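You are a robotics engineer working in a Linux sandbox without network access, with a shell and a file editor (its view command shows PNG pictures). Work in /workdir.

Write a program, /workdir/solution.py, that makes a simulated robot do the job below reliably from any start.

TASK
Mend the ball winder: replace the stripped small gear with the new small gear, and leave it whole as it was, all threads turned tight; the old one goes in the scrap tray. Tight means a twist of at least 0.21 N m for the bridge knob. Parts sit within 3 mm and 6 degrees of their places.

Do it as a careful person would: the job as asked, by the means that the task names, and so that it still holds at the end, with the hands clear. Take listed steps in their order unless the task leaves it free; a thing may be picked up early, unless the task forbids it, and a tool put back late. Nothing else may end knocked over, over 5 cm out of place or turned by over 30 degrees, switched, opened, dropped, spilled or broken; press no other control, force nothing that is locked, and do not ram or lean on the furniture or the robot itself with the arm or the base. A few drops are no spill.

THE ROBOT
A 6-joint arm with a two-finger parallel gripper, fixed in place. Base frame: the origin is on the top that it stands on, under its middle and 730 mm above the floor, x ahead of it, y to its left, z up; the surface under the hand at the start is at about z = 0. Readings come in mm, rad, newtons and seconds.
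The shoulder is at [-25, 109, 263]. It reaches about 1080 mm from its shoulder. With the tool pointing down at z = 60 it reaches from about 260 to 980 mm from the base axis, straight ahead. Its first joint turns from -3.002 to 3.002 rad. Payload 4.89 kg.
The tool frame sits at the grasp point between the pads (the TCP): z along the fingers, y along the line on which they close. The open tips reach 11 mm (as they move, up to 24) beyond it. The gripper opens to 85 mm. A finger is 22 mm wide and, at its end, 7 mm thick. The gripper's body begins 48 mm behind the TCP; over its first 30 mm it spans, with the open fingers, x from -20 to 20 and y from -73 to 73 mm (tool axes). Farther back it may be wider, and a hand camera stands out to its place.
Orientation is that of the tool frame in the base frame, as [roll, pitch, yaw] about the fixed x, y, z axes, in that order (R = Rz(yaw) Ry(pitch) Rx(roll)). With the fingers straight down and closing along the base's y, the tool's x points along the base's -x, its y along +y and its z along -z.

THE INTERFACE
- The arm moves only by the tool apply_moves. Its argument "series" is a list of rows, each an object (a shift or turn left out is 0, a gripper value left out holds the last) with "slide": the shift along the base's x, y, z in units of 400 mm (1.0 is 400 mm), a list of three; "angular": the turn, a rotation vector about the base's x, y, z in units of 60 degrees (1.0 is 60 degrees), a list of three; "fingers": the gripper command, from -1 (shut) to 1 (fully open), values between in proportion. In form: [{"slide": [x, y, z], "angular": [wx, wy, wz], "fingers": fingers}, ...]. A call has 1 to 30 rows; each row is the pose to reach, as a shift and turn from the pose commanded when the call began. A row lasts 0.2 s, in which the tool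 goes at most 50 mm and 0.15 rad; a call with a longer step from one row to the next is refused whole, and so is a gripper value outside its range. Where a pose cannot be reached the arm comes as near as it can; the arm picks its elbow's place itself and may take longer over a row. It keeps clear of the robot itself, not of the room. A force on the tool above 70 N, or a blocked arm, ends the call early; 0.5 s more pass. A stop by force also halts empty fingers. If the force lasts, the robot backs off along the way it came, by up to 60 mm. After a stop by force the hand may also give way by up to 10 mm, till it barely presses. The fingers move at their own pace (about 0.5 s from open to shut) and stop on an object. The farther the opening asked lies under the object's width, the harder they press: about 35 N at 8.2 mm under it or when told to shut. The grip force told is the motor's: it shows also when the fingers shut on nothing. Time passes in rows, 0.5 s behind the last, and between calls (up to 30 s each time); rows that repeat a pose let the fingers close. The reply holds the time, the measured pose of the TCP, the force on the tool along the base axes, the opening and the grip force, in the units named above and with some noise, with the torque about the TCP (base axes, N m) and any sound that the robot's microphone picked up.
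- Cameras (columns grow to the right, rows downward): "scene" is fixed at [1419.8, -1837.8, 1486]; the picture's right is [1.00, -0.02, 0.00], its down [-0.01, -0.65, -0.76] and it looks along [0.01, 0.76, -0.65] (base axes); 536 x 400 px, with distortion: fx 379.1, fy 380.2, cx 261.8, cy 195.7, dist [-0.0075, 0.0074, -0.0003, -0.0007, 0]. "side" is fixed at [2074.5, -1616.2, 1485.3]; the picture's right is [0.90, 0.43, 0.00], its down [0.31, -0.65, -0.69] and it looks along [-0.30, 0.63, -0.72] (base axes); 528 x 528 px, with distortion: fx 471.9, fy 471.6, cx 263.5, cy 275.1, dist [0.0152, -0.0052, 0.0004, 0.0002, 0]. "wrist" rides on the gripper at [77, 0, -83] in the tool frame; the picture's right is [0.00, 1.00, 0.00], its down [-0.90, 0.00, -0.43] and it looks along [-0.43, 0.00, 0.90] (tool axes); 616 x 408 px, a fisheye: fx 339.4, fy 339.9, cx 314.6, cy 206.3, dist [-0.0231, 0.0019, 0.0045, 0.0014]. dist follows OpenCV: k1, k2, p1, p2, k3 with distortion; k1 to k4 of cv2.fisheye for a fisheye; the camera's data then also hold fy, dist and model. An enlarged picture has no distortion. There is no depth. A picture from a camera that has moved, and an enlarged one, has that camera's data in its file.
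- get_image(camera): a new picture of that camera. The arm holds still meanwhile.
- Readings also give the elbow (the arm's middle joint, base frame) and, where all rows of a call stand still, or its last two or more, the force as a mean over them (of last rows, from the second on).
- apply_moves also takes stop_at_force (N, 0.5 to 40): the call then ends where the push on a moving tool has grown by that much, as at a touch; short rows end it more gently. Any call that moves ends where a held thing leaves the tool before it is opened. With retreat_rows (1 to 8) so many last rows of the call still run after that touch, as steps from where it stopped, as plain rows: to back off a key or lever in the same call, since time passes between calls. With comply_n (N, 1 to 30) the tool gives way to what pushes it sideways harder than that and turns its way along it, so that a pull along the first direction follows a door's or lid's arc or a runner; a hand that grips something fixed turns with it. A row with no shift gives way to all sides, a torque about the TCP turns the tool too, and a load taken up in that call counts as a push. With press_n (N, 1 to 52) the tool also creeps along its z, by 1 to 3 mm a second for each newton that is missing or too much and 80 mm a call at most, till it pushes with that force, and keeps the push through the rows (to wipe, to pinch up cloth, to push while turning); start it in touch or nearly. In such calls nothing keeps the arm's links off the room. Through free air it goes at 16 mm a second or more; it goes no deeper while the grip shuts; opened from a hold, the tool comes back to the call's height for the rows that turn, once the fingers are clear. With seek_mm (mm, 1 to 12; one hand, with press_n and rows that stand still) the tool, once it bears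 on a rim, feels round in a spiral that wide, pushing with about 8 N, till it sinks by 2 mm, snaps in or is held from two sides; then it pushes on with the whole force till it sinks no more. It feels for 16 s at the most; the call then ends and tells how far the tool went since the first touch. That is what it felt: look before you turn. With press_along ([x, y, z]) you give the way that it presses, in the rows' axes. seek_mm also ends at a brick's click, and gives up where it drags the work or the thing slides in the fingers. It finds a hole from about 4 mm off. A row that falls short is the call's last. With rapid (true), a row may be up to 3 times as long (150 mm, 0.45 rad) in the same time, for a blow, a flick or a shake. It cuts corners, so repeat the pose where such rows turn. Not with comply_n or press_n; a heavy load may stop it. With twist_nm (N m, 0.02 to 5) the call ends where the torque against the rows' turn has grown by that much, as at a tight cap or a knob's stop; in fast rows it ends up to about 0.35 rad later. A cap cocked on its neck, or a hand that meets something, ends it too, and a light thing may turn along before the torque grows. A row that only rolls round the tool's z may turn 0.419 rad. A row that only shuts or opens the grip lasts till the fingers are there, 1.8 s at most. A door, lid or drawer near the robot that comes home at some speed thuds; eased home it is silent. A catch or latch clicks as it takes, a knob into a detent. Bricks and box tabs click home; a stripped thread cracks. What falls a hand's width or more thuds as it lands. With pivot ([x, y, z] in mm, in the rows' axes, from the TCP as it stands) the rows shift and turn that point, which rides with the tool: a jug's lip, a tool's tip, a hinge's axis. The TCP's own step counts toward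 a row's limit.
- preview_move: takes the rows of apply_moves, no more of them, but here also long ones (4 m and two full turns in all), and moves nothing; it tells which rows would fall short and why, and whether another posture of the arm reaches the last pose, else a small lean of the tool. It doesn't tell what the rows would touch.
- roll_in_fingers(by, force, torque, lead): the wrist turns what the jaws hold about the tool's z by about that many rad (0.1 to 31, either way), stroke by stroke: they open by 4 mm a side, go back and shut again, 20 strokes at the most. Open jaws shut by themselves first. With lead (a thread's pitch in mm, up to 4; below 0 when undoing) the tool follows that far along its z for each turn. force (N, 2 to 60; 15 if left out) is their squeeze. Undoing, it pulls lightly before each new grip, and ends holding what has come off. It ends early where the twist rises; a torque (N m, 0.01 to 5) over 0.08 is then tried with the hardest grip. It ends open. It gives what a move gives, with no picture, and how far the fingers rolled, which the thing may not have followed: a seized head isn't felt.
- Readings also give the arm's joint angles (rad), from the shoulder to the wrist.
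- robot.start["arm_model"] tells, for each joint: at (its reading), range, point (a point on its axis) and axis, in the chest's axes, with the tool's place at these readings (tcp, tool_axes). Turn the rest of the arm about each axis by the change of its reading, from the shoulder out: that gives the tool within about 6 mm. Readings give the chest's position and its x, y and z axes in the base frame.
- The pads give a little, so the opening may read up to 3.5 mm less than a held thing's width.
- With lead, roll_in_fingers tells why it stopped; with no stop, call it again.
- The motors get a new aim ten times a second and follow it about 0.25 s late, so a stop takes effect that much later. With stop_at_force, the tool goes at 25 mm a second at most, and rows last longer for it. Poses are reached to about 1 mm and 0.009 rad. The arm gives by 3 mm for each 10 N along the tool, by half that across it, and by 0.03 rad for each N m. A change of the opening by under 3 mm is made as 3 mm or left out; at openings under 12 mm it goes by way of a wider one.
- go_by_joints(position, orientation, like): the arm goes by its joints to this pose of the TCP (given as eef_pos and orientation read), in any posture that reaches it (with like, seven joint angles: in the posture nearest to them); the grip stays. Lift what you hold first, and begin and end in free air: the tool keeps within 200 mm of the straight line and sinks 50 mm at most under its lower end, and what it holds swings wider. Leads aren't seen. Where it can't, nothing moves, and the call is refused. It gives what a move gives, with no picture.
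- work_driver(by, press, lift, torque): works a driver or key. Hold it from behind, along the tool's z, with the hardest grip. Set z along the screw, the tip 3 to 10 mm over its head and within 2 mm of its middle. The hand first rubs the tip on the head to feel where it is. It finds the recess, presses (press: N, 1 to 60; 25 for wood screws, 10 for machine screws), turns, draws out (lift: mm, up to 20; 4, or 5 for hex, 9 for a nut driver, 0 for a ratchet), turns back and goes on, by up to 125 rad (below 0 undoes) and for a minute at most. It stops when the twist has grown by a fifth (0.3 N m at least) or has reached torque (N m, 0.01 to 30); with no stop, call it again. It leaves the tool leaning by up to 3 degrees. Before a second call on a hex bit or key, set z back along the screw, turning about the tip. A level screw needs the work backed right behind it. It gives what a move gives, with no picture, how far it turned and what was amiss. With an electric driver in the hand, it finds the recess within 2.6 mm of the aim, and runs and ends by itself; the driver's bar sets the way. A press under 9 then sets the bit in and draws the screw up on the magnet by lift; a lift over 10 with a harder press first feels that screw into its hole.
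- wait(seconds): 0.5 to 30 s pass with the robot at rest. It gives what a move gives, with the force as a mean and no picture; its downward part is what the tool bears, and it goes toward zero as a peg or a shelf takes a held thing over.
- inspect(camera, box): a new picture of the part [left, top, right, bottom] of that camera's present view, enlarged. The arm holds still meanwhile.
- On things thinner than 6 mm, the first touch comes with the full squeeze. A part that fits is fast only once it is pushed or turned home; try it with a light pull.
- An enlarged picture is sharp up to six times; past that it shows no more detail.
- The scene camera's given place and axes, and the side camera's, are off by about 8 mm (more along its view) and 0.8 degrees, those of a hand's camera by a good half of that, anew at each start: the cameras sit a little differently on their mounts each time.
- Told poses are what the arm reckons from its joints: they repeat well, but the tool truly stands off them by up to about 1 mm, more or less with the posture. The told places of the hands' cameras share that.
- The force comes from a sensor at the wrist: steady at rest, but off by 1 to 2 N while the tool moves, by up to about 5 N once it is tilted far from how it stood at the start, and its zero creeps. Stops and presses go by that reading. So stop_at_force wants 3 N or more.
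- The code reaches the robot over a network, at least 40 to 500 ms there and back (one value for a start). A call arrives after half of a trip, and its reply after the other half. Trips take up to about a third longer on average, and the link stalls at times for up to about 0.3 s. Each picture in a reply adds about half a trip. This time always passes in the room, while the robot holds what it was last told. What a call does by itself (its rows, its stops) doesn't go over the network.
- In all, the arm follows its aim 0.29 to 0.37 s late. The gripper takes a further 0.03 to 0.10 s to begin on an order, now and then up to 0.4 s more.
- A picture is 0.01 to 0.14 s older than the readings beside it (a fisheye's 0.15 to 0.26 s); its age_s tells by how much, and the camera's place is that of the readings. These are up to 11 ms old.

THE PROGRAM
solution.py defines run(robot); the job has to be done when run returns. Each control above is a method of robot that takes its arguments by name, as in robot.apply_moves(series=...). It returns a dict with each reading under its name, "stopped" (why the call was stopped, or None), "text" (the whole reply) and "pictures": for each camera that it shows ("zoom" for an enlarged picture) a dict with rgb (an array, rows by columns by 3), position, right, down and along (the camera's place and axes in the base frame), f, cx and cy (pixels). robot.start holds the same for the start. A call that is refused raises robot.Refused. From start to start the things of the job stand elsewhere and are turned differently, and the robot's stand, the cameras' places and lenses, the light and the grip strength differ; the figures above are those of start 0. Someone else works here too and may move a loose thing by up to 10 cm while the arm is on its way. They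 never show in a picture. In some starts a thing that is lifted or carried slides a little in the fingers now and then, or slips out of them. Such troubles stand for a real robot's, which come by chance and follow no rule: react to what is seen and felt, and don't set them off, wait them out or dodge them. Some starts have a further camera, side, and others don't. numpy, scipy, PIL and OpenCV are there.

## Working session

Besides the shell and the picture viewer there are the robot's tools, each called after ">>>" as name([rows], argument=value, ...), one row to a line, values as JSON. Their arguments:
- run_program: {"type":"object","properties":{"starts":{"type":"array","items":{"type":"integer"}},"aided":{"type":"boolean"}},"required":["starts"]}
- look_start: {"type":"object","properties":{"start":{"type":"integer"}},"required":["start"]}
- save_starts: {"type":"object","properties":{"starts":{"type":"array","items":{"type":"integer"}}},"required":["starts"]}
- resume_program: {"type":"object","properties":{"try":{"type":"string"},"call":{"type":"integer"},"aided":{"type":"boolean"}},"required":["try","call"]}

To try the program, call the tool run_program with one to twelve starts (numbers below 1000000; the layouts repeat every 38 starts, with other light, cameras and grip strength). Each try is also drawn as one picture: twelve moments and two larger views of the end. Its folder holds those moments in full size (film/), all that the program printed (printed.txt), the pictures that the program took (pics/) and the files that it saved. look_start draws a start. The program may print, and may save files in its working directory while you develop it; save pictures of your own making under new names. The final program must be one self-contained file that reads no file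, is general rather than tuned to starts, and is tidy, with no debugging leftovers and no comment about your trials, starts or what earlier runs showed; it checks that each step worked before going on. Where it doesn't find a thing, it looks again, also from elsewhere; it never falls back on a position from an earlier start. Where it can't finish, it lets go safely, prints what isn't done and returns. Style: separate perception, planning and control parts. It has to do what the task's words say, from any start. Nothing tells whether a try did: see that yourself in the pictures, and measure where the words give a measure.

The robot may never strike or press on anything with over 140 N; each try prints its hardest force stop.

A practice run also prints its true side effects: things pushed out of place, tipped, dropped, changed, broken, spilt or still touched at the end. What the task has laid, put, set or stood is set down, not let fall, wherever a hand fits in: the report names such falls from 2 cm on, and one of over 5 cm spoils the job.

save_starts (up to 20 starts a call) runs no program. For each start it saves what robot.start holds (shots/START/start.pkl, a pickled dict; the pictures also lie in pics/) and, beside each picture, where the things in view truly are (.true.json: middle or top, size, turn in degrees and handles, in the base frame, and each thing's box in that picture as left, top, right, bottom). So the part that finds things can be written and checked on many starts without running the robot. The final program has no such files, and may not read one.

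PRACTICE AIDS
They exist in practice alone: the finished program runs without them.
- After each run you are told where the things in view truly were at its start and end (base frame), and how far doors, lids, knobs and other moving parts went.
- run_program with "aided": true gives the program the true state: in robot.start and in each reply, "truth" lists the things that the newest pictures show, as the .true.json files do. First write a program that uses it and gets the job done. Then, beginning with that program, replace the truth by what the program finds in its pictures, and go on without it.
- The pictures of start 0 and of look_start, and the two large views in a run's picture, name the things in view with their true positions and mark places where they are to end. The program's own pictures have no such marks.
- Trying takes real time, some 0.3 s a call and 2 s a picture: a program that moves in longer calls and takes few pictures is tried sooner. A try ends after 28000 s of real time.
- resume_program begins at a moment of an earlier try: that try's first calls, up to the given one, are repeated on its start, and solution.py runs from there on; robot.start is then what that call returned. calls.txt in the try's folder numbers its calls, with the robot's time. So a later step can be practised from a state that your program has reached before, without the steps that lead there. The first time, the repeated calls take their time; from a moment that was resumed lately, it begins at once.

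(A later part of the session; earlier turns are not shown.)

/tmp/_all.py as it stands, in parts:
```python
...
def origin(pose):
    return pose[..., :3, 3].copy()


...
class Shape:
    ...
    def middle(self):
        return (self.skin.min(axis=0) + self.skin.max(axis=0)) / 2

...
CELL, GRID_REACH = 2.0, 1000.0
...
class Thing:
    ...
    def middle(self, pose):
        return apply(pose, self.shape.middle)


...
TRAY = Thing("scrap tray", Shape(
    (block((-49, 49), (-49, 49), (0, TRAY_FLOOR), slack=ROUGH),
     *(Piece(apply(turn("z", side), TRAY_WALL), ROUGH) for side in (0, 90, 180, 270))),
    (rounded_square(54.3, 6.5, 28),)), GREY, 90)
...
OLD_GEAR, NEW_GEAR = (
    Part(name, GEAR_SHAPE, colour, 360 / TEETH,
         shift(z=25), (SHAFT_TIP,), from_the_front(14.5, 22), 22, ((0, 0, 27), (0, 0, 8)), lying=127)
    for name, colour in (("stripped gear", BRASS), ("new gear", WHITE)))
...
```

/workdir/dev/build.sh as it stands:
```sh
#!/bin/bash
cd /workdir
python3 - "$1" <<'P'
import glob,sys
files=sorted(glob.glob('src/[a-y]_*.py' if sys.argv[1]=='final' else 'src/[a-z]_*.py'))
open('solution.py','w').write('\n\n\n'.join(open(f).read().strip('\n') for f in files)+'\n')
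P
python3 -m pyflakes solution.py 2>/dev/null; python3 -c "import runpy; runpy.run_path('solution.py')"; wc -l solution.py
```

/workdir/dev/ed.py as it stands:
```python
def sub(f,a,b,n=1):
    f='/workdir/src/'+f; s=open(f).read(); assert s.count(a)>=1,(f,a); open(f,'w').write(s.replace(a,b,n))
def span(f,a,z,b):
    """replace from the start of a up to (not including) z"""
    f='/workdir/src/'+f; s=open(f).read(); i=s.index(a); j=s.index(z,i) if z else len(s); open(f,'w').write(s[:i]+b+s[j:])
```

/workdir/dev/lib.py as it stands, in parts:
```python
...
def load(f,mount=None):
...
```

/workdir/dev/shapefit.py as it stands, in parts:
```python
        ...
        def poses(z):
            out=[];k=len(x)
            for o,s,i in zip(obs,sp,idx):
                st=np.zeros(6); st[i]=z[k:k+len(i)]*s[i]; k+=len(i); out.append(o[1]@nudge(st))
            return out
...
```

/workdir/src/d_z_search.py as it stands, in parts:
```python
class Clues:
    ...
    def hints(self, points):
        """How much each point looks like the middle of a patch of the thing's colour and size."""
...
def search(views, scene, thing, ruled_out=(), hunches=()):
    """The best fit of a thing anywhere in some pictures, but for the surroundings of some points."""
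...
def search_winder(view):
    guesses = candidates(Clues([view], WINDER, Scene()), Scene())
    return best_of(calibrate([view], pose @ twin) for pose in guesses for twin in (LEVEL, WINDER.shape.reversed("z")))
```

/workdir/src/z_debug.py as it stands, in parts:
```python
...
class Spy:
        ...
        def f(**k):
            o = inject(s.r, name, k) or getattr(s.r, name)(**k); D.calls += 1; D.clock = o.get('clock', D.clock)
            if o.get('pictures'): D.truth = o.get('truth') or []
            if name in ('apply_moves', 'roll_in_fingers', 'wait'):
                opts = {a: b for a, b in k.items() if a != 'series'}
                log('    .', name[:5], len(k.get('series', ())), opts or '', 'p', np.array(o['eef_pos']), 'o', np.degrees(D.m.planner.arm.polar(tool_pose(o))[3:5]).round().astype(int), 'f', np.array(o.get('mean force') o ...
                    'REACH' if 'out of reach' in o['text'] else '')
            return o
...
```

>>> run_program(starts=[240,242,5021,5022,5023,5024,5025,5026])

```text
start 240: the program crashed; ended at 5 s after 2 calls; force stops 0; side effects: none; picture: runs/053_start240/film.png
truly, at the start (base frame, mm): wooden gear middle [265.0, 525.0, 58.0], turned 90.0 degrees; new small gear middle [415.0, 210.0, 27.0], turned 42.0 degrees; gear bridge middle [265.0, 486.0, 61.0], turned 90.0 degrees; platter middle [265.0, 430.0, 75.0], turned 90.0 degrees; winding cone middle [265.0, 430.0, 122.0], turned 90.0 degrees; bridge knob middle [265.0, 362.0, 75.0], turned 90.0 degrees; bridge knob middle [265.0, 610.0, 75.0], turned 90.0 degrees; winder crank middle [288.0, 525.0, 95.0], turned 90.0 degrees; end cap middle [265.0, 430.0, 174.0], turned 90.0 degrees; stripped small gear middle [265.0, 430.0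, 52.0], turned 90.0 degrees; winder scrap top [244.0, 707.0, 13.0], turned 173.0 degrees; ball winder leaflet middle [7.0, 480.0, 213.0], turned 90.0 degrees
truly, at the end (base frame, mm): wooden gear middle [265.0, 525.0, 58.0], turned 90.0 degrees; new small gear middle [415.0, 210.0, 27.0], turned 42.0 degrees; gear bridge middle [265.0, 486.0, 61.0], turned 90.0 degrees; platter middle [265.0, 430.0, 75.0], turned 90.0 degrees; winding cone middle [265.0, 430.0, 122.0], turned 90.0 degrees; bridge knob middle [265.0, 362.0, 75.0], turned 90.0 degrees; bridge knob middle [265.0, 610.0, 75.0], turned 90.0 degrees; winder crank middle [288.0, 525.0, 95.0], turned 90.0 degrees; end cap middle [265.0, 430.0, 174.0], turned 90.0 degrees; stripped small gear middle [265.0, 430.0, 52.0], turned 90.0 degrees; winder scrap top [244.0, 707.0, 13.0], turned 173.0 degrees; ball winder base middle [265.0, 475.0, 93.0], turned 90.0 degrees; ball winder kit board middle [310.0, 480.0, 5.0], turned 90.0 degrees; ball winder leaflet middle [7.0, 480.0, 213.0], turned 90.0 degrees
solution.py:719: RuntimeWarning: overflow encountered in multiply
  return CELL * (inside - outside) * self.mat.max()
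solution.py:719: RuntimeWarning: invalid value encountered in multiply
  return CELL * (inside - outside) * self.mat.max()
Traceback (most recent call last):
  File "solution.py", line 2044, in run
    try: _run(Spy(robot))
         ~~~~^^^^^^^^^^^^
  File "solution.py", line 1954, in run
    steps[0][1]()
    ~~~~~~~~~~~^^
  File "solution.py", line 1637, in survey
    fit = next((fit for fit in fits if fit.support > LIKELY), None)
  File "solution.py", line 1637, in <genexpr>
    fit = next((fit for fit in fits if fit.support > LIKELY), None)
                               ^^^^
  File "solution.py", line 2009, in new
    try: r = old(*a, **k)
             ~~~^^^^^^^^^
  File "solution.py", line 983, in search_winder
    guesses = candidates(Clues([view], WINDER, Scene()), Scene())
  File "solution.py", line 823, in candidates
    places = places[np.argsort(-hints)[:np.sum(hints > max(0.4 * hints.max(), 0.05))]]
                                                                 ~~~~~~~~~^^
ValueError: zero-size array to reduction operation maximum which has no identity

start 242: the program crashed; ended at 3 s after 2 calls; force stops 0; side effects: none; picture: runs/053_start242/film.png
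truly, at the start (base frame, mm): wooden gear middle [215.0, 575.0, 58.0], turned 90.0 degrees; new small gear middle [321.0, 190.0, 27.0], turned -50.0 degrees; gear bridge middle [215.0, 536.0, 61.0], turned 90.0 degrees; platter middle [215.0, 480.0, 75.0], turned 90.0 degrees; winding cone middle [215.0, 480.0, 122.0], turned 90.0 degrees; bridge knob middle [215.0, 412.0, 75.0], turned 90.0 degrees; bridge knob middle [215.0, 660.0, 75.0], turned 90.0 degrees; winder crank middle [238.0, 575.0, 95.0], turned 90.0 degrees; end cap middle [215.0, 480.0, 174.0], turned 90.0 degrees; stripped small gear middle [215.0, 480.0, 52.0], turned 90.0 degrees; winder scrap top [320.0, 820.0, 13.0], turned 90.0 degrees; ball winder leaflet middle [-43.0, 530.0, 213.0], turned 90.0 degrees; ball winder base middle [215.0, 525.0, 93.0], turned 90.0 degrees; ball winder kit board middle [260.0, 530.0, 5.0], turned 90.0 degrees; scrap tray middle [320.0, 820.0, 23.0], turned 90.0 degrees
truly, at the end (base frame, mm): wooden gear middle [215.0, 575.0, 58.0], turned 90.0 degrees; new small gear middle [321.0, 190.0, 27.0], turned -50.0 degrees; gear bridge middle [215.0, 536.0, 61.0], turned 90.0 degrees; platter middle [215.0, 480.0, 75.0], turned 90.0 degrees; winding cone middle [215.0, 480.0, 122.0], turned 90.0 degrees; bridge knob middle [215.0, 412.0, 75.0], turned 90.0 degrees; bridge knob middle [215.0, 660.0, 75.0], turned 90.0 degrees; winder crank middle [238.0, 575.0, 95.0], turned 90.0 degrees; end cap middle [215.0, 480.0, 174.0], turned 90.0 degrees; stripped small gear middle [215.0, 480.0, 52.0], turned 90.0 degrees; winder scrap top [320.0, 820.0, 13.0], turned 90.0 degrees; ball winder base middle [215.0, 525.0, 93.0], turned 90.0 degrees; ball winder kit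 board middle [260.0, 530.0, 5.0], turned 90.0 degrees
solution.py:719: RuntimeWarning: overflow encountered in multiply
  return CELL * (inside - outside) * self.mat.max()
solution.py:719: RuntimeWarning: invalid value encountered in multiply
  return CELL * (inside - outside) * self.mat.max()
Traceback (most recent call last):
  File "solution.py", line 2044, in run
    try: _run(Spy(robot))
         ~~~~^^^^^^^^^^^^
  File "solution.py", line 1954, in run
    steps[0][1]()
    ~~~~~~~~~~~^^
  File "solution.py", line 1637, in survey
    fit = next((fit for fit in fits if fit.support > LIKELY), None)
  File "solution.py", line 1637, in <genexpr>
    fit = next((fit for fit in fits if fit.support > LIKELY), None)
                               ^^^^
  File "solution.py", line 2009, in new
    try: r = old(*a, **k)
             ~~~^^^^^^^^^
  File "solution.py", line 983, in search_winder
    guesses = candidates(Clues([view], WINDER, Scene()), Scene())
  File "solution.py", line 823, in candidates
    places = places[np.argsort(-hints)[:np.sum(hints > max(0.4 * hints.max(), 0.05))]]
                                                                 ~~~~~~~~~^^
ValueError: zero-size array to reduction operation maximum which has no identity

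start 5021: the program crashed; ended at 4 s after 2 calls; force stops 0; side effects: none; picture: runs/053_start5021/film.png
truly, at the start (base frame, mm): wooden gear middle [265.0, 575.0, 58.0], turned 90.0 degrees; new small gear middle [442.0, 335.0, 27.0], turned 58.0 degrees; gear bridge middle [265.0, 536.0, 61.0], turned 90.0 degrees; platter middle [265.0, 480.0, 75.0], turned 90.0 degrees; winding cone middle [265.0, 480.0, 122.0], turned 90.0 degrees; bridge knob middle [265.0, 412.0, 75.0], turned 90.0 degrees; bridge knob middle [265.0, 660.0, 75.0], turned 90.0 degrees; winder crank middle [288.0, 575.0, 95.0], turned 90.0 degrees; end cap middle [265.0, 480.0, 174.0], turned 90.0 degrees; stripped small gear middle [265.0, 480.0, 52.0], turned 90.0 degrees; ball winder leaflet middle [5.0, 529.0, 213.0], turned 89.0 degrees
truly, at the end (base frame, mm): wooden gear middle [265.0, 575.0, 58.0], turned 90.0 degrees; new small gear middle [442.0, 335.0, 27.0], turned 58.0 degrees; gear bridge middle [265.0, 536.0, 61.0], turned 90.0 degrees; platter middle [265.0, 480.0, 75.0], turned 90.0 degrees; winding cone middle [265.0, 480.0, 122.0], turned 90.0 degrees; bridge knob middle [265.0, 412.0, 75.0], turned 90.0 degrees; bridge knob middle [265.0, 660.0, 75.0], turned 90.0 degrees; winder crank middle [288.0, 575.0, 95.0], turned 90.0 degrees; end cap middle [265.0, 480.0, 174.0], turned 90.0 degrees; stripped small gear middle [265.0, 480.0, 52.0], turned 90.0 degrees; winder scrap top [370.0, 820.0, 13.0], turned 90.0 degrees; ball winder base middle [265.0, 525.0, 93.0], turned 90.0 degrees; ball winder kit board middle [310.0, 530.0, 5.0], turned 90.0 degrees; ball winder leaflet middle [5.0, 529.0, 213.0], turned 89.0 degrees
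solution.py:719: RuntimeWarning: overflow encountered in multiply
  return CELL * (inside - outside) * self.mat.max()
solution.py:719: RuntimeWarning: invalid value encountered in multiply
  return CELL * (inside - outside) * self.mat.max()
Traceback (most recent call last):
  File "solution.py", line 2044, in run
    try: _run(Spy(robot))
         ~~~~^^^^^^^^^^^^
  File "solution.py", line 1954, in run
    steps[0][1]()
    ~~~~~~~~~~~^^
  File "solution.py", line 1637, in survey
    fit = next((fit for fit in fits if fit.support > LIKELY), None)
  File "solution.py", line 1637, in <genexpr>
    fit = next((fit for fit in fits if fit.support > LIKELY), None)
                               ^^^^
  File "solution.py", line 2009, in new
    try: r = old(*a, **k)
             ~~~^^^^^^^^^
  File "solution.py", line 983, in search_winder
    guesses = candidates(Clues([view], WINDER, Scene()), Scene())
  File "solution.py", line 823, in candidates
    places = places[np.argsort(-hints)[:np.sum(hints > max(0.4 * hints.max(), 0.05))]]
                                                                 ~~~~~~~~~^^
ValueError: zero-size array to reduction operation maximum which has no identity

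start 5022: the program crashed; ended at 3 s after 2 calls; force stops 0; side effects: none; picture: runs/053_start5022/film.png
truly, at the start (base frame, mm): wooden gear middle [265.0, 575.0, 58.0], turned 90.0 degrees; new small gear middle [341.0, 233.0, 27.0], turned -52.0 degrees; gear bridge middle [265.0, 536.0, 61.0], turned 90.0 degrees; platter middle [265.0, 480.0, 75.0], turned 90.0 degrees; winding cone middle [265.0, 480.0, 122.0], turned 90.0 degrees; bridge knob middle [265.0, 412.0, 75.0], turned 90.0 degrees; bridge knob middle [265.0, 660.0, 75.0], turned 90.0 degrees; winder crank middle [288.0, 575.0, 95.0], turned 90.0 degrees; end cap middle [265.0, 480.0, 174.0], turned 90.0 degrees; stripped small gear middle [265.0, 480.0, 52.0], turned 90.0 degrees; winder scrap top [370.0, 820.0, 13.0], turned 90.0 degrees
truly, at the end (base frame, mm): wooden gear middle [265.0, 575.0, 58.0], turned 90.0 degrees; new small gear middle [341.0, 233.0, 27.0], turned -52.0 degrees; gear bridge middle [265.0, 536.0, 61.0], turned 90.0 degrees; platter middle [265.0, 480.0, 75.0], turned 90.0 degrees; winding cone middle [265.0, 480.0, 122.0], turned 90.0 degrees; bridge knob middle [265.0, 412.0, 75.0], turned 90.0 degrees; bridge knob middle [265.0, 660.0, 75.0], turned 90.0 degrees; winder crank middle [288.0, 575.0, 95.0], turned 90.0 degrees; end cap middle [265.0, 480.0, 174.0], turned 90.0 degrees; stripped small gear middle [265.0, 480.0, 52.0], turned 90.0 degrees; winder scrap top [370.0, 820.0, 13.0], turned 90.0 degrees; ball winder base middle [265.0, 525.0, 93.0], turned 90.0 degrees; ball winder kit board middle [310.0, 530.0, 5.0], turned 90.0 degrees; ball winder leaflet middle [9.0, 531.0, 213.0], turned 91.0 degrees
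solution.py:719: RuntimeWarning: overflow encountered in multiply
  return CELL * (inside - outside) * self.mat.max()
solution.py:719: RuntimeWarning: invalid value encountered in multiply
  return CELL * (inside - outside) * self.mat.max()
Traceback (most recent call last):
  File "solution.py", line 2044, in run
    try: _run(Spy(robot))
         ~~~~^^^^^^^^^^^^
  File "solution.py", line 1954, in run
    steps[0][1]()
    ~~~~~~~~~~~^^
  File "solution.py", line 1637, in survey
    fit = next((fit for fit in fits if fit.support > LIKELY), None)
  File "solution.py", line 1637, in <genexpr>
    fit = next((fit for fit in fits if fit.support > LIKELY), None)
                               ^^^^
  File "solution.py", line 2009, in new
    try: r = old(*a, **k)
             ~~~^^^^^^^^^
  File "solution.py", line 983, in search_winder
    guesses = candidates(Clues([view], WINDER, Scene()), Scene())
  File "solution.py", line 823, in candidates
    places = places[np.argsort(-hints)[:np.sum(hints > max(0.4 * hints.max(), 0.05))]]
                                                                 ~~~~~~~~~^^
ValueError: zero-size array to reduction operation maximum which has no identity

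start 5023: the program crashed; ended at 4 s after 2 calls; force stops 0; side effects: none; picture: runs/053_start5023/film.png
truly, at the start (base frame, mm): wooden gear middle [265.0, 475.0, 58.0], turned 90.0 degrees; new small gear middle [391.0, 114.0, 27.0], turned 60.0 degrees; gear bridge middle [265.0, 436.0, 61.0], turned 90.0 degrees; platter middle [265.0, 380.0, 75.0], turned 90.0 degrees; winding cone middle [265.0, 380.0, 122.0], turned 90.0 degrees; bridge knob middle [265.0, 312.0, 75.0], turned 90.0 degrees; bridge knob middle [265.0, 560.0, 75.0], turned 90.0 degrees; winder crank middle [288.0, 475.0, 95.0], turned 90.0 degrees; stripped small gear middle [265.0, 380.0, 52.0], turned 90.0 degrees; winder scrap top [370.0, 720.0, 13.0], turned 90.0 degrees; ball winder leaflet middle [7.0, 430.0, 213.0], turned 90.0 degrees
truly, at the end (base frame, mm): wooden gear middle [265.0, 475.0, 58.0], turned 90.0 degrees; new small gear middle [391.0, 114.0, 27.0], turned 60.0 degrees; gear bridge middle [265.0, 436.0, 61.0], turned 90.0 degrees; platter middle [265.0, 380.0, 75.0], turned 90.0 degrees; winding cone middle [265.0, 380.0, 122.0], turned 90.0 degrees; bridge knob middle [265.0, 312.0, 75.0], turned 90.0 degrees; bridge knob middle [265.0, 560.0, 75.0], turned 90.0 degrees; winder crank middle [288.0, 475.0, 95.0], turned 90.0 degrees; end cap middle [265.0, 380.0, 174.0], turned 90.0 degrees; stripped small gear middle [265.0, 380.0, 52.0], turned 90.0 degrees; winder scrap top [370.0, 720.0, 13.0], turned 90.0 degrees; ball winder base middle [265.0, 425.0, 93.0], turned 90.0 degrees; ball winder kit board middle [310.0, 430.0, 5.0], turned 90.0 degrees; ball winder leaflet middle [7.0, 430.0, 213.0], turned 90.0 degrees; scrap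 tray middle [370.0, 720.0, 23.0], turned 90.0 degrees
solution.py:719: RuntimeWarning: overflow encountered in multiply
  return CELL * (inside - outside) * self.mat.max()
solution.py:719: RuntimeWarning: invalid value encountered in multiply
  return CELL * (inside - outside) * self.mat.max()
Traceback (most recent call last):
  File "solution.py", line 2044, in run
    try: _run(Spy(robot))
         ~~~~^^^^^^^^^^^^
  File "solution.py", line 1954, in run
    steps[0][1]()
    ~~~~~~~~~~~^^
  File "solution.py", line 1637, in survey
    fit = next((fit for fit in fits if fit.support > LIKELY), None)
  File "solution.py", line 1637, in <genexpr>
    fit = next((fit for fit in fits if fit.support > LIKELY), None)
                               ^^^^
  File "solution.py", line 2009, in new
    try: r = old(*a, **k)
             ~~~^^^^^^^^^
  File "solution.py", line 983, in search_winder
    guesses = candidates(Clues([view], WINDER, Scene()), Scene())
  File "solution.py", line 823, in candidates
    places = places[np.argsort(-hints)[:np.sum(hints > max(0.4 * hints.max(), 0.05))]]
                                                                 ~~~~~~~~~^^
ValueError: zero-size array to reduction operation maximum which has no identity

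start 5024: the program crashed; ended at 3 s after 2 calls; force stops 0; side effects: none; picture: runs/053_start5024/film.png
truly, at the start (base frame, mm): wooden gear middle [265.0, 525.0, 58.0], turned 90.0 degrees; new small gear middle [424.0, 334.0, 27.0], turned 14.0 degrees; gear bridge middle [265.0, 486.0, 61.0], turned 90.0 degrees; platter middle [265.0, 430.0, 75.0], turned 90.0 degrees; winding cone middle [265.0, 430.0, 122.0], turned 90.0 degrees; bridge knob middle [265.0, 362.0, 75.0], turned 90.0 degrees; bridge knob middle [265.0, 610.0, 75.0], turned 90.0 degrees; winder crank middle [288.0, 525.0, 95.0], turned 90.0 degrees; end cap middle [265.0, 430.0, 174.0], turned 90.0 degrees; stripped small gear middle [265.0, 430.0, 52.0], turned 90.0 degrees; winder scrap top [370.0, 770.0, 13.0], turned 90.0 degrees; ball winder base middle [265.0, 475.0, 93.0], turned 90.0 degrees; ball winder kit board middle [310.0, 480.0, 5.0], turned 90.0 degrees; ball winder leaflet middle [7.0, 480.0, 213.0], turned 90.0 degrees
truly, at the end (base frame, mm): wooden gear middle [265.0, 525.0, 58.0], turned 90.0 degrees; new small gear middle [424.0, 334.0, 27.0], turned 14.0 degrees; gear bridge middle [265.0, 486.0, 61.0], turned 90.0 degrees; platter middle [265.0, 430.0, 75.0], turned 90.0 degrees; winding cone middle [265.0, 430.0, 122.0], turned 90.0 degrees; bridge knob middle [265.0, 362.0, 75.0], turned 90.0 degrees; bridge knob middle [265.0, 610.0, 75.0], turned 90.0 degrees; winder crank middle [288.0, 525.0, 95.0], turned 90.0 degrees; end cap middle [265.0, 430.0, 174.0], turned 90.0 degrees; winder scrap top [370.0, 770.0, 13.0], turned 90.0 degrees; ball winder base middle [265.0, 475.0, 93.0], turned 90.0 degrees; ball winder kit board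 middle [310.0, 480.0, 5.0], turned 90.0 degrees; ball winder leaflet middle [7.0, 480.0, 213.0], turned 90.0 degrees
solution.py:719: RuntimeWarning: overflow encountered in multiply
  return CELL * (inside - outside) * self.mat.max()
solution.py:719: RuntimeWarning: invalid value encountered in multiply
  return CELL * (inside - outside) * self.mat.max()
Traceback (most recent call last):
  File "solution.py", line 2044, in run
    try: _run(Spy(robot))
         ~~~~^^^^^^^^^^^^
  File "solution.py", line 1954, in run
    steps[0][1]()
    ~~~~~~~~~~~^^
  File "solution.py", line 1637, in survey
    fit = next((fit for fit in fits if fit.support > LIKELY), None)
  File "solution.py", line 1637, in <genexpr>
    fit = next((fit for fit in fits if fit.support > LIKELY), None)
                               ^^^^
  File "solution.py", line 2009, in new
    try: r = old(*a, **k)
             ~~~^^^^^^^^^
  File "solution.py", line 983, in search_winder
    guesses = candidates(Clues([view], WINDER, Scene()), Scene())
  File "solution.py", line 823, in candidates
    places = places[np.argsort(-hints)[:np.sum(hints > max(0.4 * hints.max(), 0.05))]]
                                                                 ~~~~~~~~~^^
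ValueError: zero-size array to reduction operation maximum which has no identity

start 5025: the program crashed; ended at 3 s after 2 calls; force stops 0; side effects: none; picture: runs/053_start5025/film.png
truly, at the start (base frame, mm): wooden gear middle [265.0, 525.0, 58.0], turned 90.0 degrees; new small gear middle [460.0, 262.0, 27.0], turned -84.0 degrees; gear bridge middle [265.0, 486.0, 61.0], turned 90.0 degrees; platter middle [265.0, 430.0, 75.0], turned 90.0 degrees; winding cone middle [265.0, 430.0, 122.0], turned 90.0 degrees; bridge knob middle [265.0, 362.0, 75.0], turned 90.0 degrees; bridge knob middle [265.0, 610.0, 75.0], turned 90.0 degrees; winder crank middle [288.0, 525.0, 95.0], turned 90.0 degrees; end cap middle [265.0, 430.0, 174.0], turned 90.0 degrees; stripped small gear middle [265.0, 430.0, 52.0], turned 90.0 degrees; winder scrap top [370.0, 770.0, 13.0], turned 90.0 degrees; ball winder leaflet middle [7.0, 480.0, 213.0], turned 90.0 degrees; ball winder base middle [265.0, 475.0, 93.0], turned 90.0 degrees; ball winder kit board middle [310.0, 480.0, 5.0], turned 90.0 degrees
truly, at the end (base frame, mm): wooden gear middle [265.0, 525.0, 58.0], turned 90.0 degrees; new small gear middle [460.0, 262.0, 27.0], turned -84.0 degrees; gear bridge middle [265.0, 486.0, 61.0], turned 90.0 degrees; platter middle [265.0, 430.0, 75.0], turned 90.0 degrees; winding cone middle [265.0, 430.0, 122.0], turned 90.0 degrees; bridge knob middle [265.0, 362.0, 75.0], turned 90.0 degrees; bridge knob middle [265.0, 610.0, 75.0], turned 90.0 degrees; winder crank middle [288.0, 525.0, 95.0], turned 90.0 degrees; end cap middle [265.0, 430.0, 174.0], turned 90.0 degrees; stripped small gear middle [265.0, 430.0, 52.0], turned 90.0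 degrees; winder scrap top [370.0, 770.0, 13.0], turned 90.0 degrees; ball winder base middle [265.0, 475.0, 93.0], turned 90.0 degrees; ball winder kit board middle [310.0, 480.0, 5.0], turned 90.0 degrees; ball winder leaflet middle [7.0, 480.0, 213.0], turned 90.0 degrees
solution.py:719: RuntimeWarning: overflow encountered in multiply
  return CELL * (inside - outside) * self.mat.max()
solution.py:719: RuntimeWarning: invalid value encountered in multiply
  return CELL * (inside - outside) * self.mat.max()
Traceback (most recent call last):
  File "solution.py", line 2044, in run
    try: _run(Spy(robot))
         ~~~~^^^^^^^^^^^^
  File "solution.py", line 1954, in run
    steps[0][1]()
    ~~~~~~~~~~~^^
  File "solution.py", line 1637, in survey
    fit = next((fit for fit in fits if fit.support > LIKELY), None)
  File "solution.py", line 1637, in <genexpr>
    fit = next((fit for fit in fits if fit.support > LIKELY), None)
                               ^^^^
  File "solution.py", line 2009, in new
    try: r = old(*a, **k)
             ~~~^^^^^^^^^
  File "solution.py", line 983, in search_winder
    guesses = candidates(Clues([view], WINDER, Scene()), Scene())
  File "solution.py", line 823, in candidates
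    places = places[np.argsort(-hints)[:np.sum(hints > max(0.4 * hints.max(), 0.05))]]
                                                                 ~~~~~~~~~^^
ValueError: zero-size array to reduction operation maximum which has no identity

start 5026: the program crashed; ended at 4 s after 2 calls; force stops 0; side effects: none; picture: runs/053_start5026/film.png
truly, at the start (base frame, mm): wooden gear middle [215.0, 575.0, 58.0], turned 90.0 degrees; new small gear middle [257.0, 310.0, 27.0], turned 30.0 degrees; gear bridge middle [215.0, 536.0, 61.0], turned 90.0 degrees; platter middle [215.0, 480.0, 75.0], turned 90.0 degrees; winding cone middle [215.0, 480.0, 122.0], turned 90.0 degrees; bridge knob middle [215.0, 412.0, 75.0], turned 90.0 degrees; bridge knob middle [215.0, 660.0, 75.0], turned 90.0 degrees; winder crank middle [238.0, 575.0, 95.0], turned 90.0 degrees; end cap middle [215.0, 480.0, 174.0], turned 90.0 degrees; stripped small gear middle [215.0, 480.0, 52.0], turned 90.0 degrees; winder scrap top [320.0, 820.0, 13.0], turned 90.0 degrees; ball winder leaflet middle [-43.0, 530.0, 213.0], turned 90.0 degrees
truly, at the end (base frame, mm): wooden gear middle [215.0, 575.0, 58.0], turned 90.0 degrees; new small gear middle [257.0, 310.0, 27.0], turned 30.0 degrees; gear bridge middle [215.0, 536.0, 61.0], turned 90.0 degrees; platter middle [215.0, 480.0, 75.0], turned 90.0 degrees; winding cone middle [215.0, 480.0, 122.0], turned 90.0 degrees; bridge knob middle [215.0, 412.0, 75.0], turned 90.0 degrees; bridge knob middle [215.0, 660.0, 75.0], turned 90.0 degrees; winder crank middle [238.0, 575.0, 95.0], turned 90.0 degrees; end cap middle [215.0, 480.0, 174.0], turned 90.0 degrees; stripped small gear middle [215.0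, 480.0, 52.0], turned 90.0 degrees; winder scrap top [320.0, 820.0, 13.0], turned 90.0 degrees; ball winder base middle [215.0, 525.0, 93.0], turned 90.0 degrees; ball winder kit board middle [260.0, 530.0, 5.0], turned 90.0 degrees
solution.py:719: RuntimeWarning: overflow encountered in multiply
  return CELL * (inside - outside) * self.mat.max()
solution.py:719: RuntimeWarning: invalid value encountered in multiply
  return CELL * (inside - outside) * self.mat.max()
Traceback (most recent call last):
  File "solution.py", line 2044, in run
    try: _run(Spy(robot))
         ~~~~^^^^^^^^^^^^
  File "solution.py", line 1954, in run
    steps[0][1]()
    ~~~~~~~~~~~^^
  File "solution.py", line 1637, in survey
    fit = next((fit for fit in fits if fit.support > LIKELY), None)
  File "solution.py", line 1637, in <genexpr>
    fit = next((fit for fit in fits if fit.support > LIKELY), None)
                               ^^^^
  File "solution.py", line 2009, in new
    try: r = old(*a, **k)
             ~~~^^^^^^^^^
  File "solution.py", line 983, in search_winder
    guesses = candidates(Clues([view], WINDER, Scene()), Scene())
  File "solution.py", line 823, in candidates
    places = places[np.argsort(-hints)[:np.sum(hints > max(0.4 * hints.max(), 0.05))]]
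                                                                 ~~~~~~~~~^^
ValueError: zero-size array to reduction operation maximum which has no identity
```

```bash
cd /workdir && python3 - <<'P'
exec(open('/workdir/dev/ed.py').read())
sub('d_scene.py','''return CELL * (inside - outside) * self.mat.max()''','''return CELL * (inside - outside) if self.mat.any() else inside''')
sub('d_z_search.py','''max(0.4 * hints.max(), 0.05)''','''max(0.4 * hints.max(initial=0), 0.05)''')
P
dev/build.sh final; cat > /tmp/e4.py <<'P'
import warnings; warnings.simplefilter('error')
exec(open('/workdir/dev/lib.py').read())
warnings.simplefilter('error'); warnings.simplefilter('ignore',ResourceWarning)
for run in sorted(glob.glob('runs/049_*'))+sorted(glob.glob('runs/053_*')):
    F=sorted(glob.glob(run+'/v_*.pk')); v=load(F[0]); f=search_winder(v); out=[round(f.support,2),origin(f.pose)[:2]]
    if len(F)>3:
        V=[load(x) for x in F[1:3]]; last=load(F[-1]); sc=last.scene
        for x in V: x.mount=last.mount
        for th in (TRAY,NEW_GEAR):
            sc.poses.pop(th,None); g=search(V,sc,th); out+=[round(g.support,2),th.middle(g.pose)]
    print(run[5:],*out)
P
OMP_NUM_THREADS=1 python3 /tmp/e4.py 2>&1 | grep -v -i resourcewarn | tail -20
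```

```text
1960 solution.py
Traceback (most recent call last):
  File "<string>", line 2, in <genexpr>
Exception ignored in: <_io.FileIO name='/workdir/src/g_job.py' mode='rb' closefd=True>
Traceback (most recent call last):
  File "<string>", line 2, in <genexpr>
Exception ignored in: <_io.FileIO name='/tmp/_all.py12981' mode='wb' closefd=True>
Traceback (most recent call last):
  File "<string>", line 3, in <module>
049_start2 0.88 [215.77 479.05] 0.64 [320.   821.02  22.77] 0.72 [383.91 295.67  26.81]
049_start215 0.88 [264.01 382.24] 0.91 [369.21 721.5   22.61] 0.77 [415.6  316.52  26.79]
049_start240 0.89 [262.82 430.15] 0.52 [241.4  708.25  22.65] 0.75 [414.18 211.12  29.44]
049_start7014 0.87 [269.11 431.74] 0.66 [371.28 770.99  22.71] 0.64 [449.71 205.59  34.03]
053_start240 0.89 [262.87 429.28]
053_start242 0.88 [212.3  476.86]
053_start5021 0.87 [263.1 473.3]
053_start5022 0.9 [261.85 480.91]
053_start5023 0.83 [262.92 377.08]
053_start5024 0.9 [260.79 433.5 ]
053_start5025 0.89 [262.09 433.69]
053_start5026 0.9 [215.86 483.72]
```

```bash
cd /workdir && rm -rf runs/053* && cp solution.py /tmp/final_v4.py && dev/build.sh
```

```text
2046 solution.py
```

>>> run_program(starts=[240,242,5021,5022,5023,5024,5025,5026])

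```text
start 240: the program ran to its end; ended at 1472 s after 612 calls; force stops 0; side effects: none; picture: runs/054_start240/film.png
truly, at the start (base frame, mm): wooden gear middle [265.0, 525.0, 58.0], turned 90.0 degrees; new small gear middle [415.0, 210.0, 27.0], turned 42.0 degrees; gear bridge middle [265.0, 486.0, 61.0], turned 90.0 degrees; platter middle [265.0, 430.0, 75.0], turned 90.0 degrees; winding cone middle [265.0, 430.0, 122.0], turned 90.0 degrees; bridge knob middle [265.0, 362.0, 75.0], turned 90.0 degrees; bridge knob middle [265.0, 610.0, 75.0], turned 90.0 degrees; winder crank middle [288.0, 525.0, 95.0], turned 90.0 degrees; end cap middle [265.0, 430.0, 174.0], turned 90.0 degrees; stripped small gear middle [265.0, 430.0, 52.0], turned 90.0 degrees; winder scrap top [244.0, 707.0, 13.0], turned 173.0 degrees; ball winder leaflet middle [7.0, 480.0, 213.0], turned 90.0 degrees
truly, at the end (base frame, mm): wooden gear middle [264.0, 524.0, 58.0], turned 89.0 degrees; new small gear middle [263.0, 429.0, 52.0], turned 40.0 degrees; gear bridge middle [263.0, 486.0, 61.0], turned 89.0 degrees; platter middle [262.0, 429.0, 75.0], turned 89.0 degrees; winding cone middle [262.0, 429.0, 122.0], turned 91.0 degrees; bridge knob middle [262.0, 361.0, 75.0], turned 123.0 degrees; bridge knob middle [265.0, 609.0, 75.0], turned 119.0 degrees; winder crank middle [287.0, 524.0, 95.0], turned 90.0 degrees; end cap middle [263.0, 429.0, 174.0], turned 91.0 degrees; stripped small gear middle [245.0, 707.0, 31.0], turned 90.0 degrees; winder scrap top [244.0, 708.0, 13.0], turned 173.0 degrees; ball winder base middle [263.0, 474.0, 93.0], turned 89.0 degrees; ball winder kit board middle [310.0, 481.0, 5.0], turned 90.0 degrees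; ball winder leaflet middle [7.0, 480.0, 213.0], turned 90.0 degrees; scrap tray middle [244.0, 708.0, 23.0], turned 173.0 degrees
The winder is mended.

start 242: the program ran to its end; ended at 1352 s after 612 calls; force stops 0; side effects: none; picture: runs/054_start242/film.png
truly, at the start (base frame, mm): wooden gear middle [215.0, 575.0, 58.0], turned 90.0 degrees; new small gear middle [321.0, 190.0, 27.0], turned -50.0 degrees; gear bridge middle [215.0, 536.0, 61.0], turned 90.0 degrees; platter middle [215.0, 480.0, 75.0], turned 90.0 degrees; winding cone middle [215.0, 480.0, 122.0], turned 90.0 degrees; bridge knob middle [215.0, 412.0, 75.0], turned 90.0 degrees; bridge knob middle [215.0, 660.0, 75.0], turned 90.0 degrees; winder crank middle [238.0, 575.0, 95.0], turned 90.0 degrees; end cap middle [215.0, 480.0, 174.0], turned 90.0 degrees; stripped small gear middle [215.0, 480.0, 52.0], turned 90.0 degrees; winder scrap top [320.0, 820.0, 13.0], turned 90.0 degrees; ball winder leaflet middle [-43.0, 530.0, 213.0], turned 90.0 degrees; ball winder base middle [215.0, 525.0, 93.0], turned 90.0 degrees; ball winder kit board middle [260.0, 530.0, 5.0], turned 90.0 degrees; scrap tray middle [320.0, 820.0, 23.0], turned 90.0 degrees
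truly, at the end (base frame, mm): wooden gear middle [214.0, 574.0, 58.0], turned 90.0 degrees; new small gear middle [214.0, 480.0, 52.0], turned -57.0 degrees; gear bridge middle [214.0, 536.0, 61.0], turned 90.0 degrees; platter middle [214.0, 479.0, 75.0], turned 90.0 degrees; winding cone middle [214.0, 479.0, 122.0], turned 90.0 degrees; bridge knob middle [214.0, 412.0, 75.0], turned 180.0 degrees; bridge knob middle [214.0, 660.0, 75.0], turned -174.0 degrees; winder crank middle [237.0, 574.0, 95.0], turned 90.0 degrees; end cap middle [214.0, 480.0, 174.0], turned 108.0 degrees; stripped small gear middle [321.0, 821.0, 31.0], turned 50.0 degrees; winder scrap top [320.0, 820.0, 13.0], turned 90.0 degrees; ball winder base middle [214.0, 525.0, 93.0], turned 90.0 degrees; ball winder kit board middle [260.0, 530.0, 5.0], turned 90.0 degrees; ball winder leaflet middle [-43.0, 530.0, 213.0], turned 90.0 degrees; scrap tray middle [320.0, 820.0, 23.0], turned 90.0 degrees
The winder is mended.

start 5021: the program ran to its end; ended at 2402 s after 1004 calls; force stops 0; side effects: none; picture: runs/054_start5021/film.png
truly, at the start (base frame, mm): wooden gear middle [265.0, 575.0, 58.0], turned 90.0 degrees; new small gear middle [442.0, 335.0, 27.0], turned 58.0 degrees; gear bridge middle [265.0, 536.0, 61.0], turned 90.0 degrees; platter middle [265.0, 480.0, 75.0], turned 90.0 degrees; winding cone middle [265.0, 480.0, 122.0], turned 90.0 degrees; bridge knob middle [265.0, 412.0, 75.0], turned 90.0 degrees; bridge knob middle [265.0, 660.0, 75.0], turned 90.0 degrees; winder crank middle [288.0, 575.0, 95.0], turned 90.0 degrees; end cap middle [265.0, 480.0, 174.0], turned 90.0 degrees; stripped small gear middle [265.0, 480.0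, 52.0], turned 90.0 degrees; ball winder leaflet middle [5.0, 529.0, 213.0], turned 89.0 degrees
truly, at the end (base frame, mm): wooden gear middle [264.0, 575.0, 58.0], turned 90.0 degrees; new small gear middle [264.0, 480.0, 52.0], turned 57.0 degrees; gear bridge middle [264.0, 536.0, 61.0], turned 90.0 degrees; platter middle [264.0, 480.0, 75.0], turned 90.0 degrees; winding cone middle [264.0, 480.0, 122.0], turned 90.0 degrees; bridge knob middle [263.0, 412.0, 75.0], turned 141.0 degrees; bridge knob middle [265.0, 660.0, 75.0], turned -175.0 degrees; winder crank middle [287.0, 575.0, 95.0], turned 90.0 degrees; end cap middle [264.0, 480.0, 174.0], turned 90.0 degrees; stripped small gear middle [370.0, 821.0, 31.0], turned -163.0 degrees; winder scrap top [371.0, 820.0, 13.0], turned 90.0 degrees; ball winder base middle [264.0, 525.0, 93.0], turned 90.0 degrees; ball winder kit board middle [311.0, 531.0, 5.0], turned 90.0 degrees; ball winder leaflet middle [5.0, 529.0, 213.0], turned 89.0 degrees; scrap tray middle [371.0, 820.0, 23.0], turned 90.0 degrees
gear bridge: it slipped from the fingers
gear bridge: the fingers missed it
stripped gear: it slipped from the fingers
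stripped gear: the stripped gear was not found
stripped gear: the stripped gear was not found
stripped gear: the stripped gear was not found
stripped gear: the hand cannot get to the scrap tray
right bridge knob: it slipped from the fingers
The winder is mended.

start 5022: the program ran to its end; ended at 1876 s after 839 calls; force stops 0; side effects: none; picture: runs/054_start5022/film.png
truly, at the start (base frame, mm): wooden gear middle [265.0, 575.0, 58.0], turned 90.0 degrees; new small gear middle [341.0, 233.0, 27.0], turned -52.0 degrees; gear bridge middle [265.0, 536.0, 61.0], turned 90.0 degrees; platter middle [265.0, 480.0, 75.0], turned 90.0 degrees; winding cone middle [265.0, 480.0, 122.0], turned 90.0 degrees; bridge knob middle [265.0, 412.0, 75.0], turned 90.0 degrees; bridge knob middle [265.0, 660.0, 75.0], turned 90.0 degrees; winder crank middle [288.0, 575.0, 95.0], turned 90.0 degrees; end cap middle [265.0, 480.0, 174.0], turned 90.0 degrees; stripped small gear middle [265.0, 480.0, 52.0], turned 90.0 degrees; winder scrap top [370.0, 820.0, 13.0], turned 90.0 degrees
truly, at the end (base frame, mm): wooden gear middle [265.0, 574.0, 58.0], turned 90.0 degrees; new small gear middle [265.0, 479.0, 52.0], turned -58.0 degrees; gear bridge middle [266.0, 535.0, 61.0], turned 90.0 degrees; platter middle [265.0, 479.0, 75.0], turned 105.0 degrees; winding cone middle [265.0, 479.0, 122.0], turned 90.0 degrees; bridge knob middle [265.0, 411.0, 75.0], turned -174.0 degrees; bridge knob middle [266.0, 659.0, 75.0], turned 176.0 degrees; winder crank middle [288.0, 574.0, 95.0], turned 90.0 degrees; end cap middle [265.0, 479.0, 174.0], turned 90.0 degrees; stripped small gear middle [374.0, 816.0, 31.0], turned 18.0 degrees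; winder scrap top [371.0, 820.0, 13.0], turned 90.0 degrees; ball winder base middle [265.0, 524.0, 93.0], turned 90.0 degrees; ball winder kit board middle [311.0, 530.0, 5.0], turned 90.0 degrees; ball winder leaflet middle [9.0, 531.0, 213.0], turned 91.0 degrees; scrap tray middle [371.0, 820.0, 23.0], turned 90.0 degrees
platter: it slipped from the fingers
stripped gear: it slipped from the fingers
stripped gear: the hand cannot get to the scrap tray
stripped gear: it slipped from the fingers
stripped gear: the hand cannot get to the scrap tray
stripped gear: it does not stand upright yet
right bridge knob: it has to be set down and taken anew
The winder is mended.

start 5023: the program ran to its end; ended at 1793 s after 803 calls; force stops 0; side effects: none; picture: runs/054_start5023/film.png
truly, at the start (base frame, mm): wooden gear middle [265.0, 475.0, 58.0], turned 90.0 degrees; new small gear middle [391.0, 114.0, 27.0], turned 60.0 degrees; gear bridge middle [265.0, 436.0, 61.0], turned 90.0 degrees; platter middle [265.0, 380.0, 75.0], turned 90.0 degrees; winding cone middle [265.0, 380.0, 122.0], turned 90.0 degrees; bridge knob middle [265.0, 312.0, 75.0], turned 90.0 degrees; bridge knob middle [265.0, 560.0, 75.0], turned 90.0 degrees; winder crank middle [288.0, 475.0, 95.0], turned 90.0 degrees; stripped small gear middle [265.0, 380.0, 52.0], turned 90.0 degrees; winder scrap top [370.0, 720.0, 13.0], turned 90.0 degrees; ball winder leaflet middle [7.0, 430.0, 213.0], turned 90.0 degrees
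truly, at the end (base frame, mm): wooden gear middle [264.0, 475.0, 58.0], turned 90.0 degrees; new small gear middle [263.0, 380.0, 52.0], turned 57.0 degrees; gear bridge middle [264.0, 435.0, 61.0], turned 90.0 degrees; platter middle [264.0, 380.0, 75.0], turned 88.0 degrees; winding cone middle [263.0, 380.0, 122.0], turned 159.0 degrees; bridge knob middle [262.0, 312.0, 75.0], turned 179.0 degrees; bridge knob middle [265.0, 560.0, 75.0], turned -152.0 degrees; winder crank middle [287.0, 475.0, 95.0], turned 90.0 degrees; end cap middle [263.0, 380.0, 174.0], turned 90.0 degrees; stripped small gear middle [369.0, 720.0, 31.0], turned 75.0 degrees; winder scrap top [370.0, 720.0, 13.0], turned 90.0 degrees; ball winder base middle [264.0, 425.0, 93.0], turned 89.0 degrees; ball winder kit board middle [310.0, 430.0, 5.0], turned 90.0 degrees; ball winder leaflet middle [7.0, 430.0, 213.0], turned 90.0 degrees; scrap tray middle [370.0, 720.0, 23.0], turned 90.0 degrees
crank: it slipped from the fingers
crank: it slipped from the fingers
winding cone: it slipped from the fingers
winding cone: it has to be set down and taken anew
The winder is mended.

start 5024: the program ran to its end; ended at 1671 s after 788 calls; force stops 0; side effects: none; picture: runs/054_start5024/film.png
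truly, at the start (base frame, mm): wooden gear middle [265.0, 525.0, 58.0], turned 90.0 degrees; new small gear middle [424.0, 334.0, 27.0], turned 14.0 degrees; gear bridge middle [265.0, 486.0, 61.0], turned 90.0 degrees; platter middle [265.0, 430.0, 75.0], turned 90.0 degrees; winding cone middle [265.0, 430.0, 122.0], turned 90.0 degrees; bridge knob middle [265.0, 362.0, 75.0], turned 90.0 degrees; bridge knob middle [265.0, 610.0, 75.0], turned 90.0 degrees; winder crank middle [288.0, 525.0, 95.0], turned 90.0 degrees; end cap middle [265.0, 430.0, 174.0], turned 90.0 degrees; stripped small gear middle [265.0, 430.0, 52.0], turned 90.0 degrees; winder scrap top [370.0, 770.0, 13.0], turned 90.0 degrees; ball winder base middle [265.0, 475.0, 93.0], turned 90.0 degrees; ball winder kit board middle [310.0, 480.0, 5.0], turned 90.0 degrees; ball winder leaflet middle [7.0, 480.0, 213.0], turned 90.0 degrees
truly, at the end (base frame, mm): wooden gear middle [263.0, 523.0, 58.0], turned 89.0 degrees; new small gear middle [262.0, 428.0, 52.0], turned 7.0 degrees; gear bridge middle [263.0, 485.0, 61.0], turned 90.0 degrees; platter middle [262.0, 428.0, 75.0], turned 76.0 degrees; winding cone middle [262.0, 429.0, 122.0], turned 90.0 degrees; bridge knob middle [261.0, 360.0, 75.0], turned 108.0 degrees; bridge knob middle [265.0, 608.0, 75.0], turned 145.0 degrees; winder crank middle [286.0, 523.0, 95.0], turned 89.0 degrees; end cap middle [262.0, 428.0, 174.0], turned 106.0 degrees; stripped small gear middle [370.0, 770.0, 31.0], turned 75.0 degrees; winder scrap top [371.0, 770.0, 13.0], turned 90.0 degrees; ball winder base middle [263.0, 473.0, 93.0], turned 89.0 degrees; ball winder kit board middle [311.0, 480.0, 5.0], turned 90.0 degrees; ball winder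 leaflet middle [7.0, 480.0, 213.0], turned 90.0 degrees; scrap tray middle [371.0, 770.0, 23.0], turned 90.0 degrees
end cap: it slipped from the fingers
new gear: it slipped from the fingers
right bridge knob: it slipped from the fingers
right bridge knob: it has to be set down and taken anew
right bridge knob: it does not stand upright yet
right bridge knob: it has to be set down and taken anew
The winder is mended.

start 5025: the program ran to its end; ended at 2613 s after 1130 calls; force stops 0; side effects: winder cone on the floor; picture: runs/054_start5025/film.png
truly, at the start (base frame, mm): wooden gear middle [265.0, 525.0, 58.0], turned 90.0 degrees; new small gear middle [460.0, 262.0, 27.0], turned -84.0 degrees; gear bridge middle [265.0, 486.0, 61.0], turned 90.0 degrees; platter middle [265.0, 430.0, 75.0], turned 90.0 degrees; winding cone middle [265.0, 430.0, 122.0], turned 90.0 degrees; bridge knob middle [265.0, 362.0, 75.0], turned 90.0 degrees; bridge knob middle [265.0, 610.0, 75.0], turned 90.0 degrees; winder crank middle [288.0, 525.0, 95.0], turned 90.0 degrees; end cap middle [265.0, 430.0, 174.0], turned 90.0 degrees; stripped small gear middle [265.0, 430.0, 52.0], turned 90.0 degrees; winder scrap top [370.0, 770.0, 13.0], turned 90.0 degrees; ball winder leaflet middle [7.0, 480.0, 213.0], turned 90.0 degrees; ball winder base middle [265.0, 475.0, 93.0], turned 90.0 degrees; ball winder kit board middle [310.0, 480.0, 5.0], turned 90.0 degrees
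truly, at the end (base frame, mm): wooden gear middle [263.0, 524.0, 58.0], turned 89.0 degrees; new small gear middle [263.0, 429.0, 52.0], turned -91.0 degrees; gear bridge middle [263.0, 485.0, 61.0], turned 89.0 degrees; platter middle [263.0, 429.0, 75.0], turned 0.0 degrees; winding cone middle [677.0, 401.0, -712.0], turned -61.0 degrees; bridge knob middle [262.0, 361.0, 75.0], turned 164.0 degrees; bridge knob middle [265.0, 609.0, 75.0], turned 124.0 degrees; winder crank middle [286.0, 524.0, 95.0], turned 90.0 degrees; end cap middle [381.0, 273.0, 17.0], turned 90.0 degrees; stripped small gear middle [371.0, 770.0, 31.0], turned 50.0 degrees; winder scrap top [371.0, 770.0, 13.0], turned 90.0 degrees; ball winder base middle [263.0, 474.0, 93.0], turned 89.0 degrees; ball winder kit board middle [311.0, 480.0, 5.0], turned 90.0 degrees; ball winder leaflet middle [7.0, 480.0, 213.0], turned 90.0 degrees; scrap tray middle [371.0, 770.0, 23.0], turned 90.0 degrees
platter: it slipped from the fingers
winding cone: it slipped from the fingers
winding cone: the winding cone was not found
winding cone: the winding cone was not found
winding cone: the winding cone was not found
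winding cone: the winding cone was not found
winding cone: the winding cone was not found
winding cone: the winding cone was not found
winding cone: the winding cone was not found
winding cone: the winding cone was not found
winding cone: the winding cone was not found
Stopped, because the winding cone could not be moved. Not done: put on the winding cone, put on the end cap, check the scrap tray.

start 5026: the program ran to its end; ended at 1485 s after 738 calls; force stops 0; side effects: none; picture: runs/054_start5026/film.png
truly, at the start (base frame, mm): wooden gear middle [215.0, 575.0, 58.0], turned 90.0 degrees; new small gear middle [257.0, 310.0, 27.0], turned 30.0 degrees; gear bridge middle [215.0, 536.0, 61.0], turned 90.0 degrees; platter middle [215.0, 480.0, 75.0], turned 90.0 degrees; winding cone middle [215.0, 480.0, 122.0], turned 90.0 degrees; bridge knob middle [215.0, 412.0, 75.0], turned 90.0 degrees; bridge knob middle [215.0, 660.0, 75.0], turned 90.0 degrees; winder crank middle [238.0, 575.0, 95.0], turned 90.0 degrees; end cap middle [215.0, 480.0, 174.0], turned 90.0 degrees; stripped small gear middle [215.0, 480.0, 52.0], turned 90.0 degrees; winder scrap top [320.0, 820.0, 13.0], turned 90.0 degrees; ball winder leaflet middle [-43.0, 530.0, 213.0], turned 90.0 degrees
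truly, at the end (base frame, mm): wooden gear middle [214.0, 573.0, 58.0], turned 89.0 degrees; new small gear middle [213.0, 478.0, 52.0], turned 24.0 degrees; gear bridge middle [214.0, 534.0, 61.0], turned 89.0 degrees; platter middle [213.0, 477.0, 75.0], turned 89.0 degrees; winding cone middle [213.0, 478.0, 122.0], turned 90.0 degrees; bridge knob middle [212.0, 410.0, 75.0], turned 154.0 degrees; bridge knob middle [215.0, 658.0, 75.0], turned -128.0 degrees; winder crank middle [237.0, 573.0, 95.0], turned 90.0 degrees; end cap middle [213.0, 478.0, 174.0], turned 90.0 degrees; stripped small gear middle [321.0, 820.0, 31.0], turned 50.0 degrees; winder scrap top [321.0, 820.0, 13.0], turned 90.0 degrees; ball winder base middle [214.0, 523.0, 93.0], turned 89.0 degrees; ball winder kit board middle [261.0, 530.0, 5.0], turned 90.0 degrees; ball winder leaflet middle [-43.0, 530.0, 213.0], turned 90.0 degrees; scrap tray middle [321.0, 820.0, 23.0], turned 90.0 degrees
end cap: it slipped from the fingers
left bridge knob: it slipped from the fingers
right bridge knob: it slipped from the fingers
right bridge knob: it has to be set down and taken anew
The winder is mended.
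```

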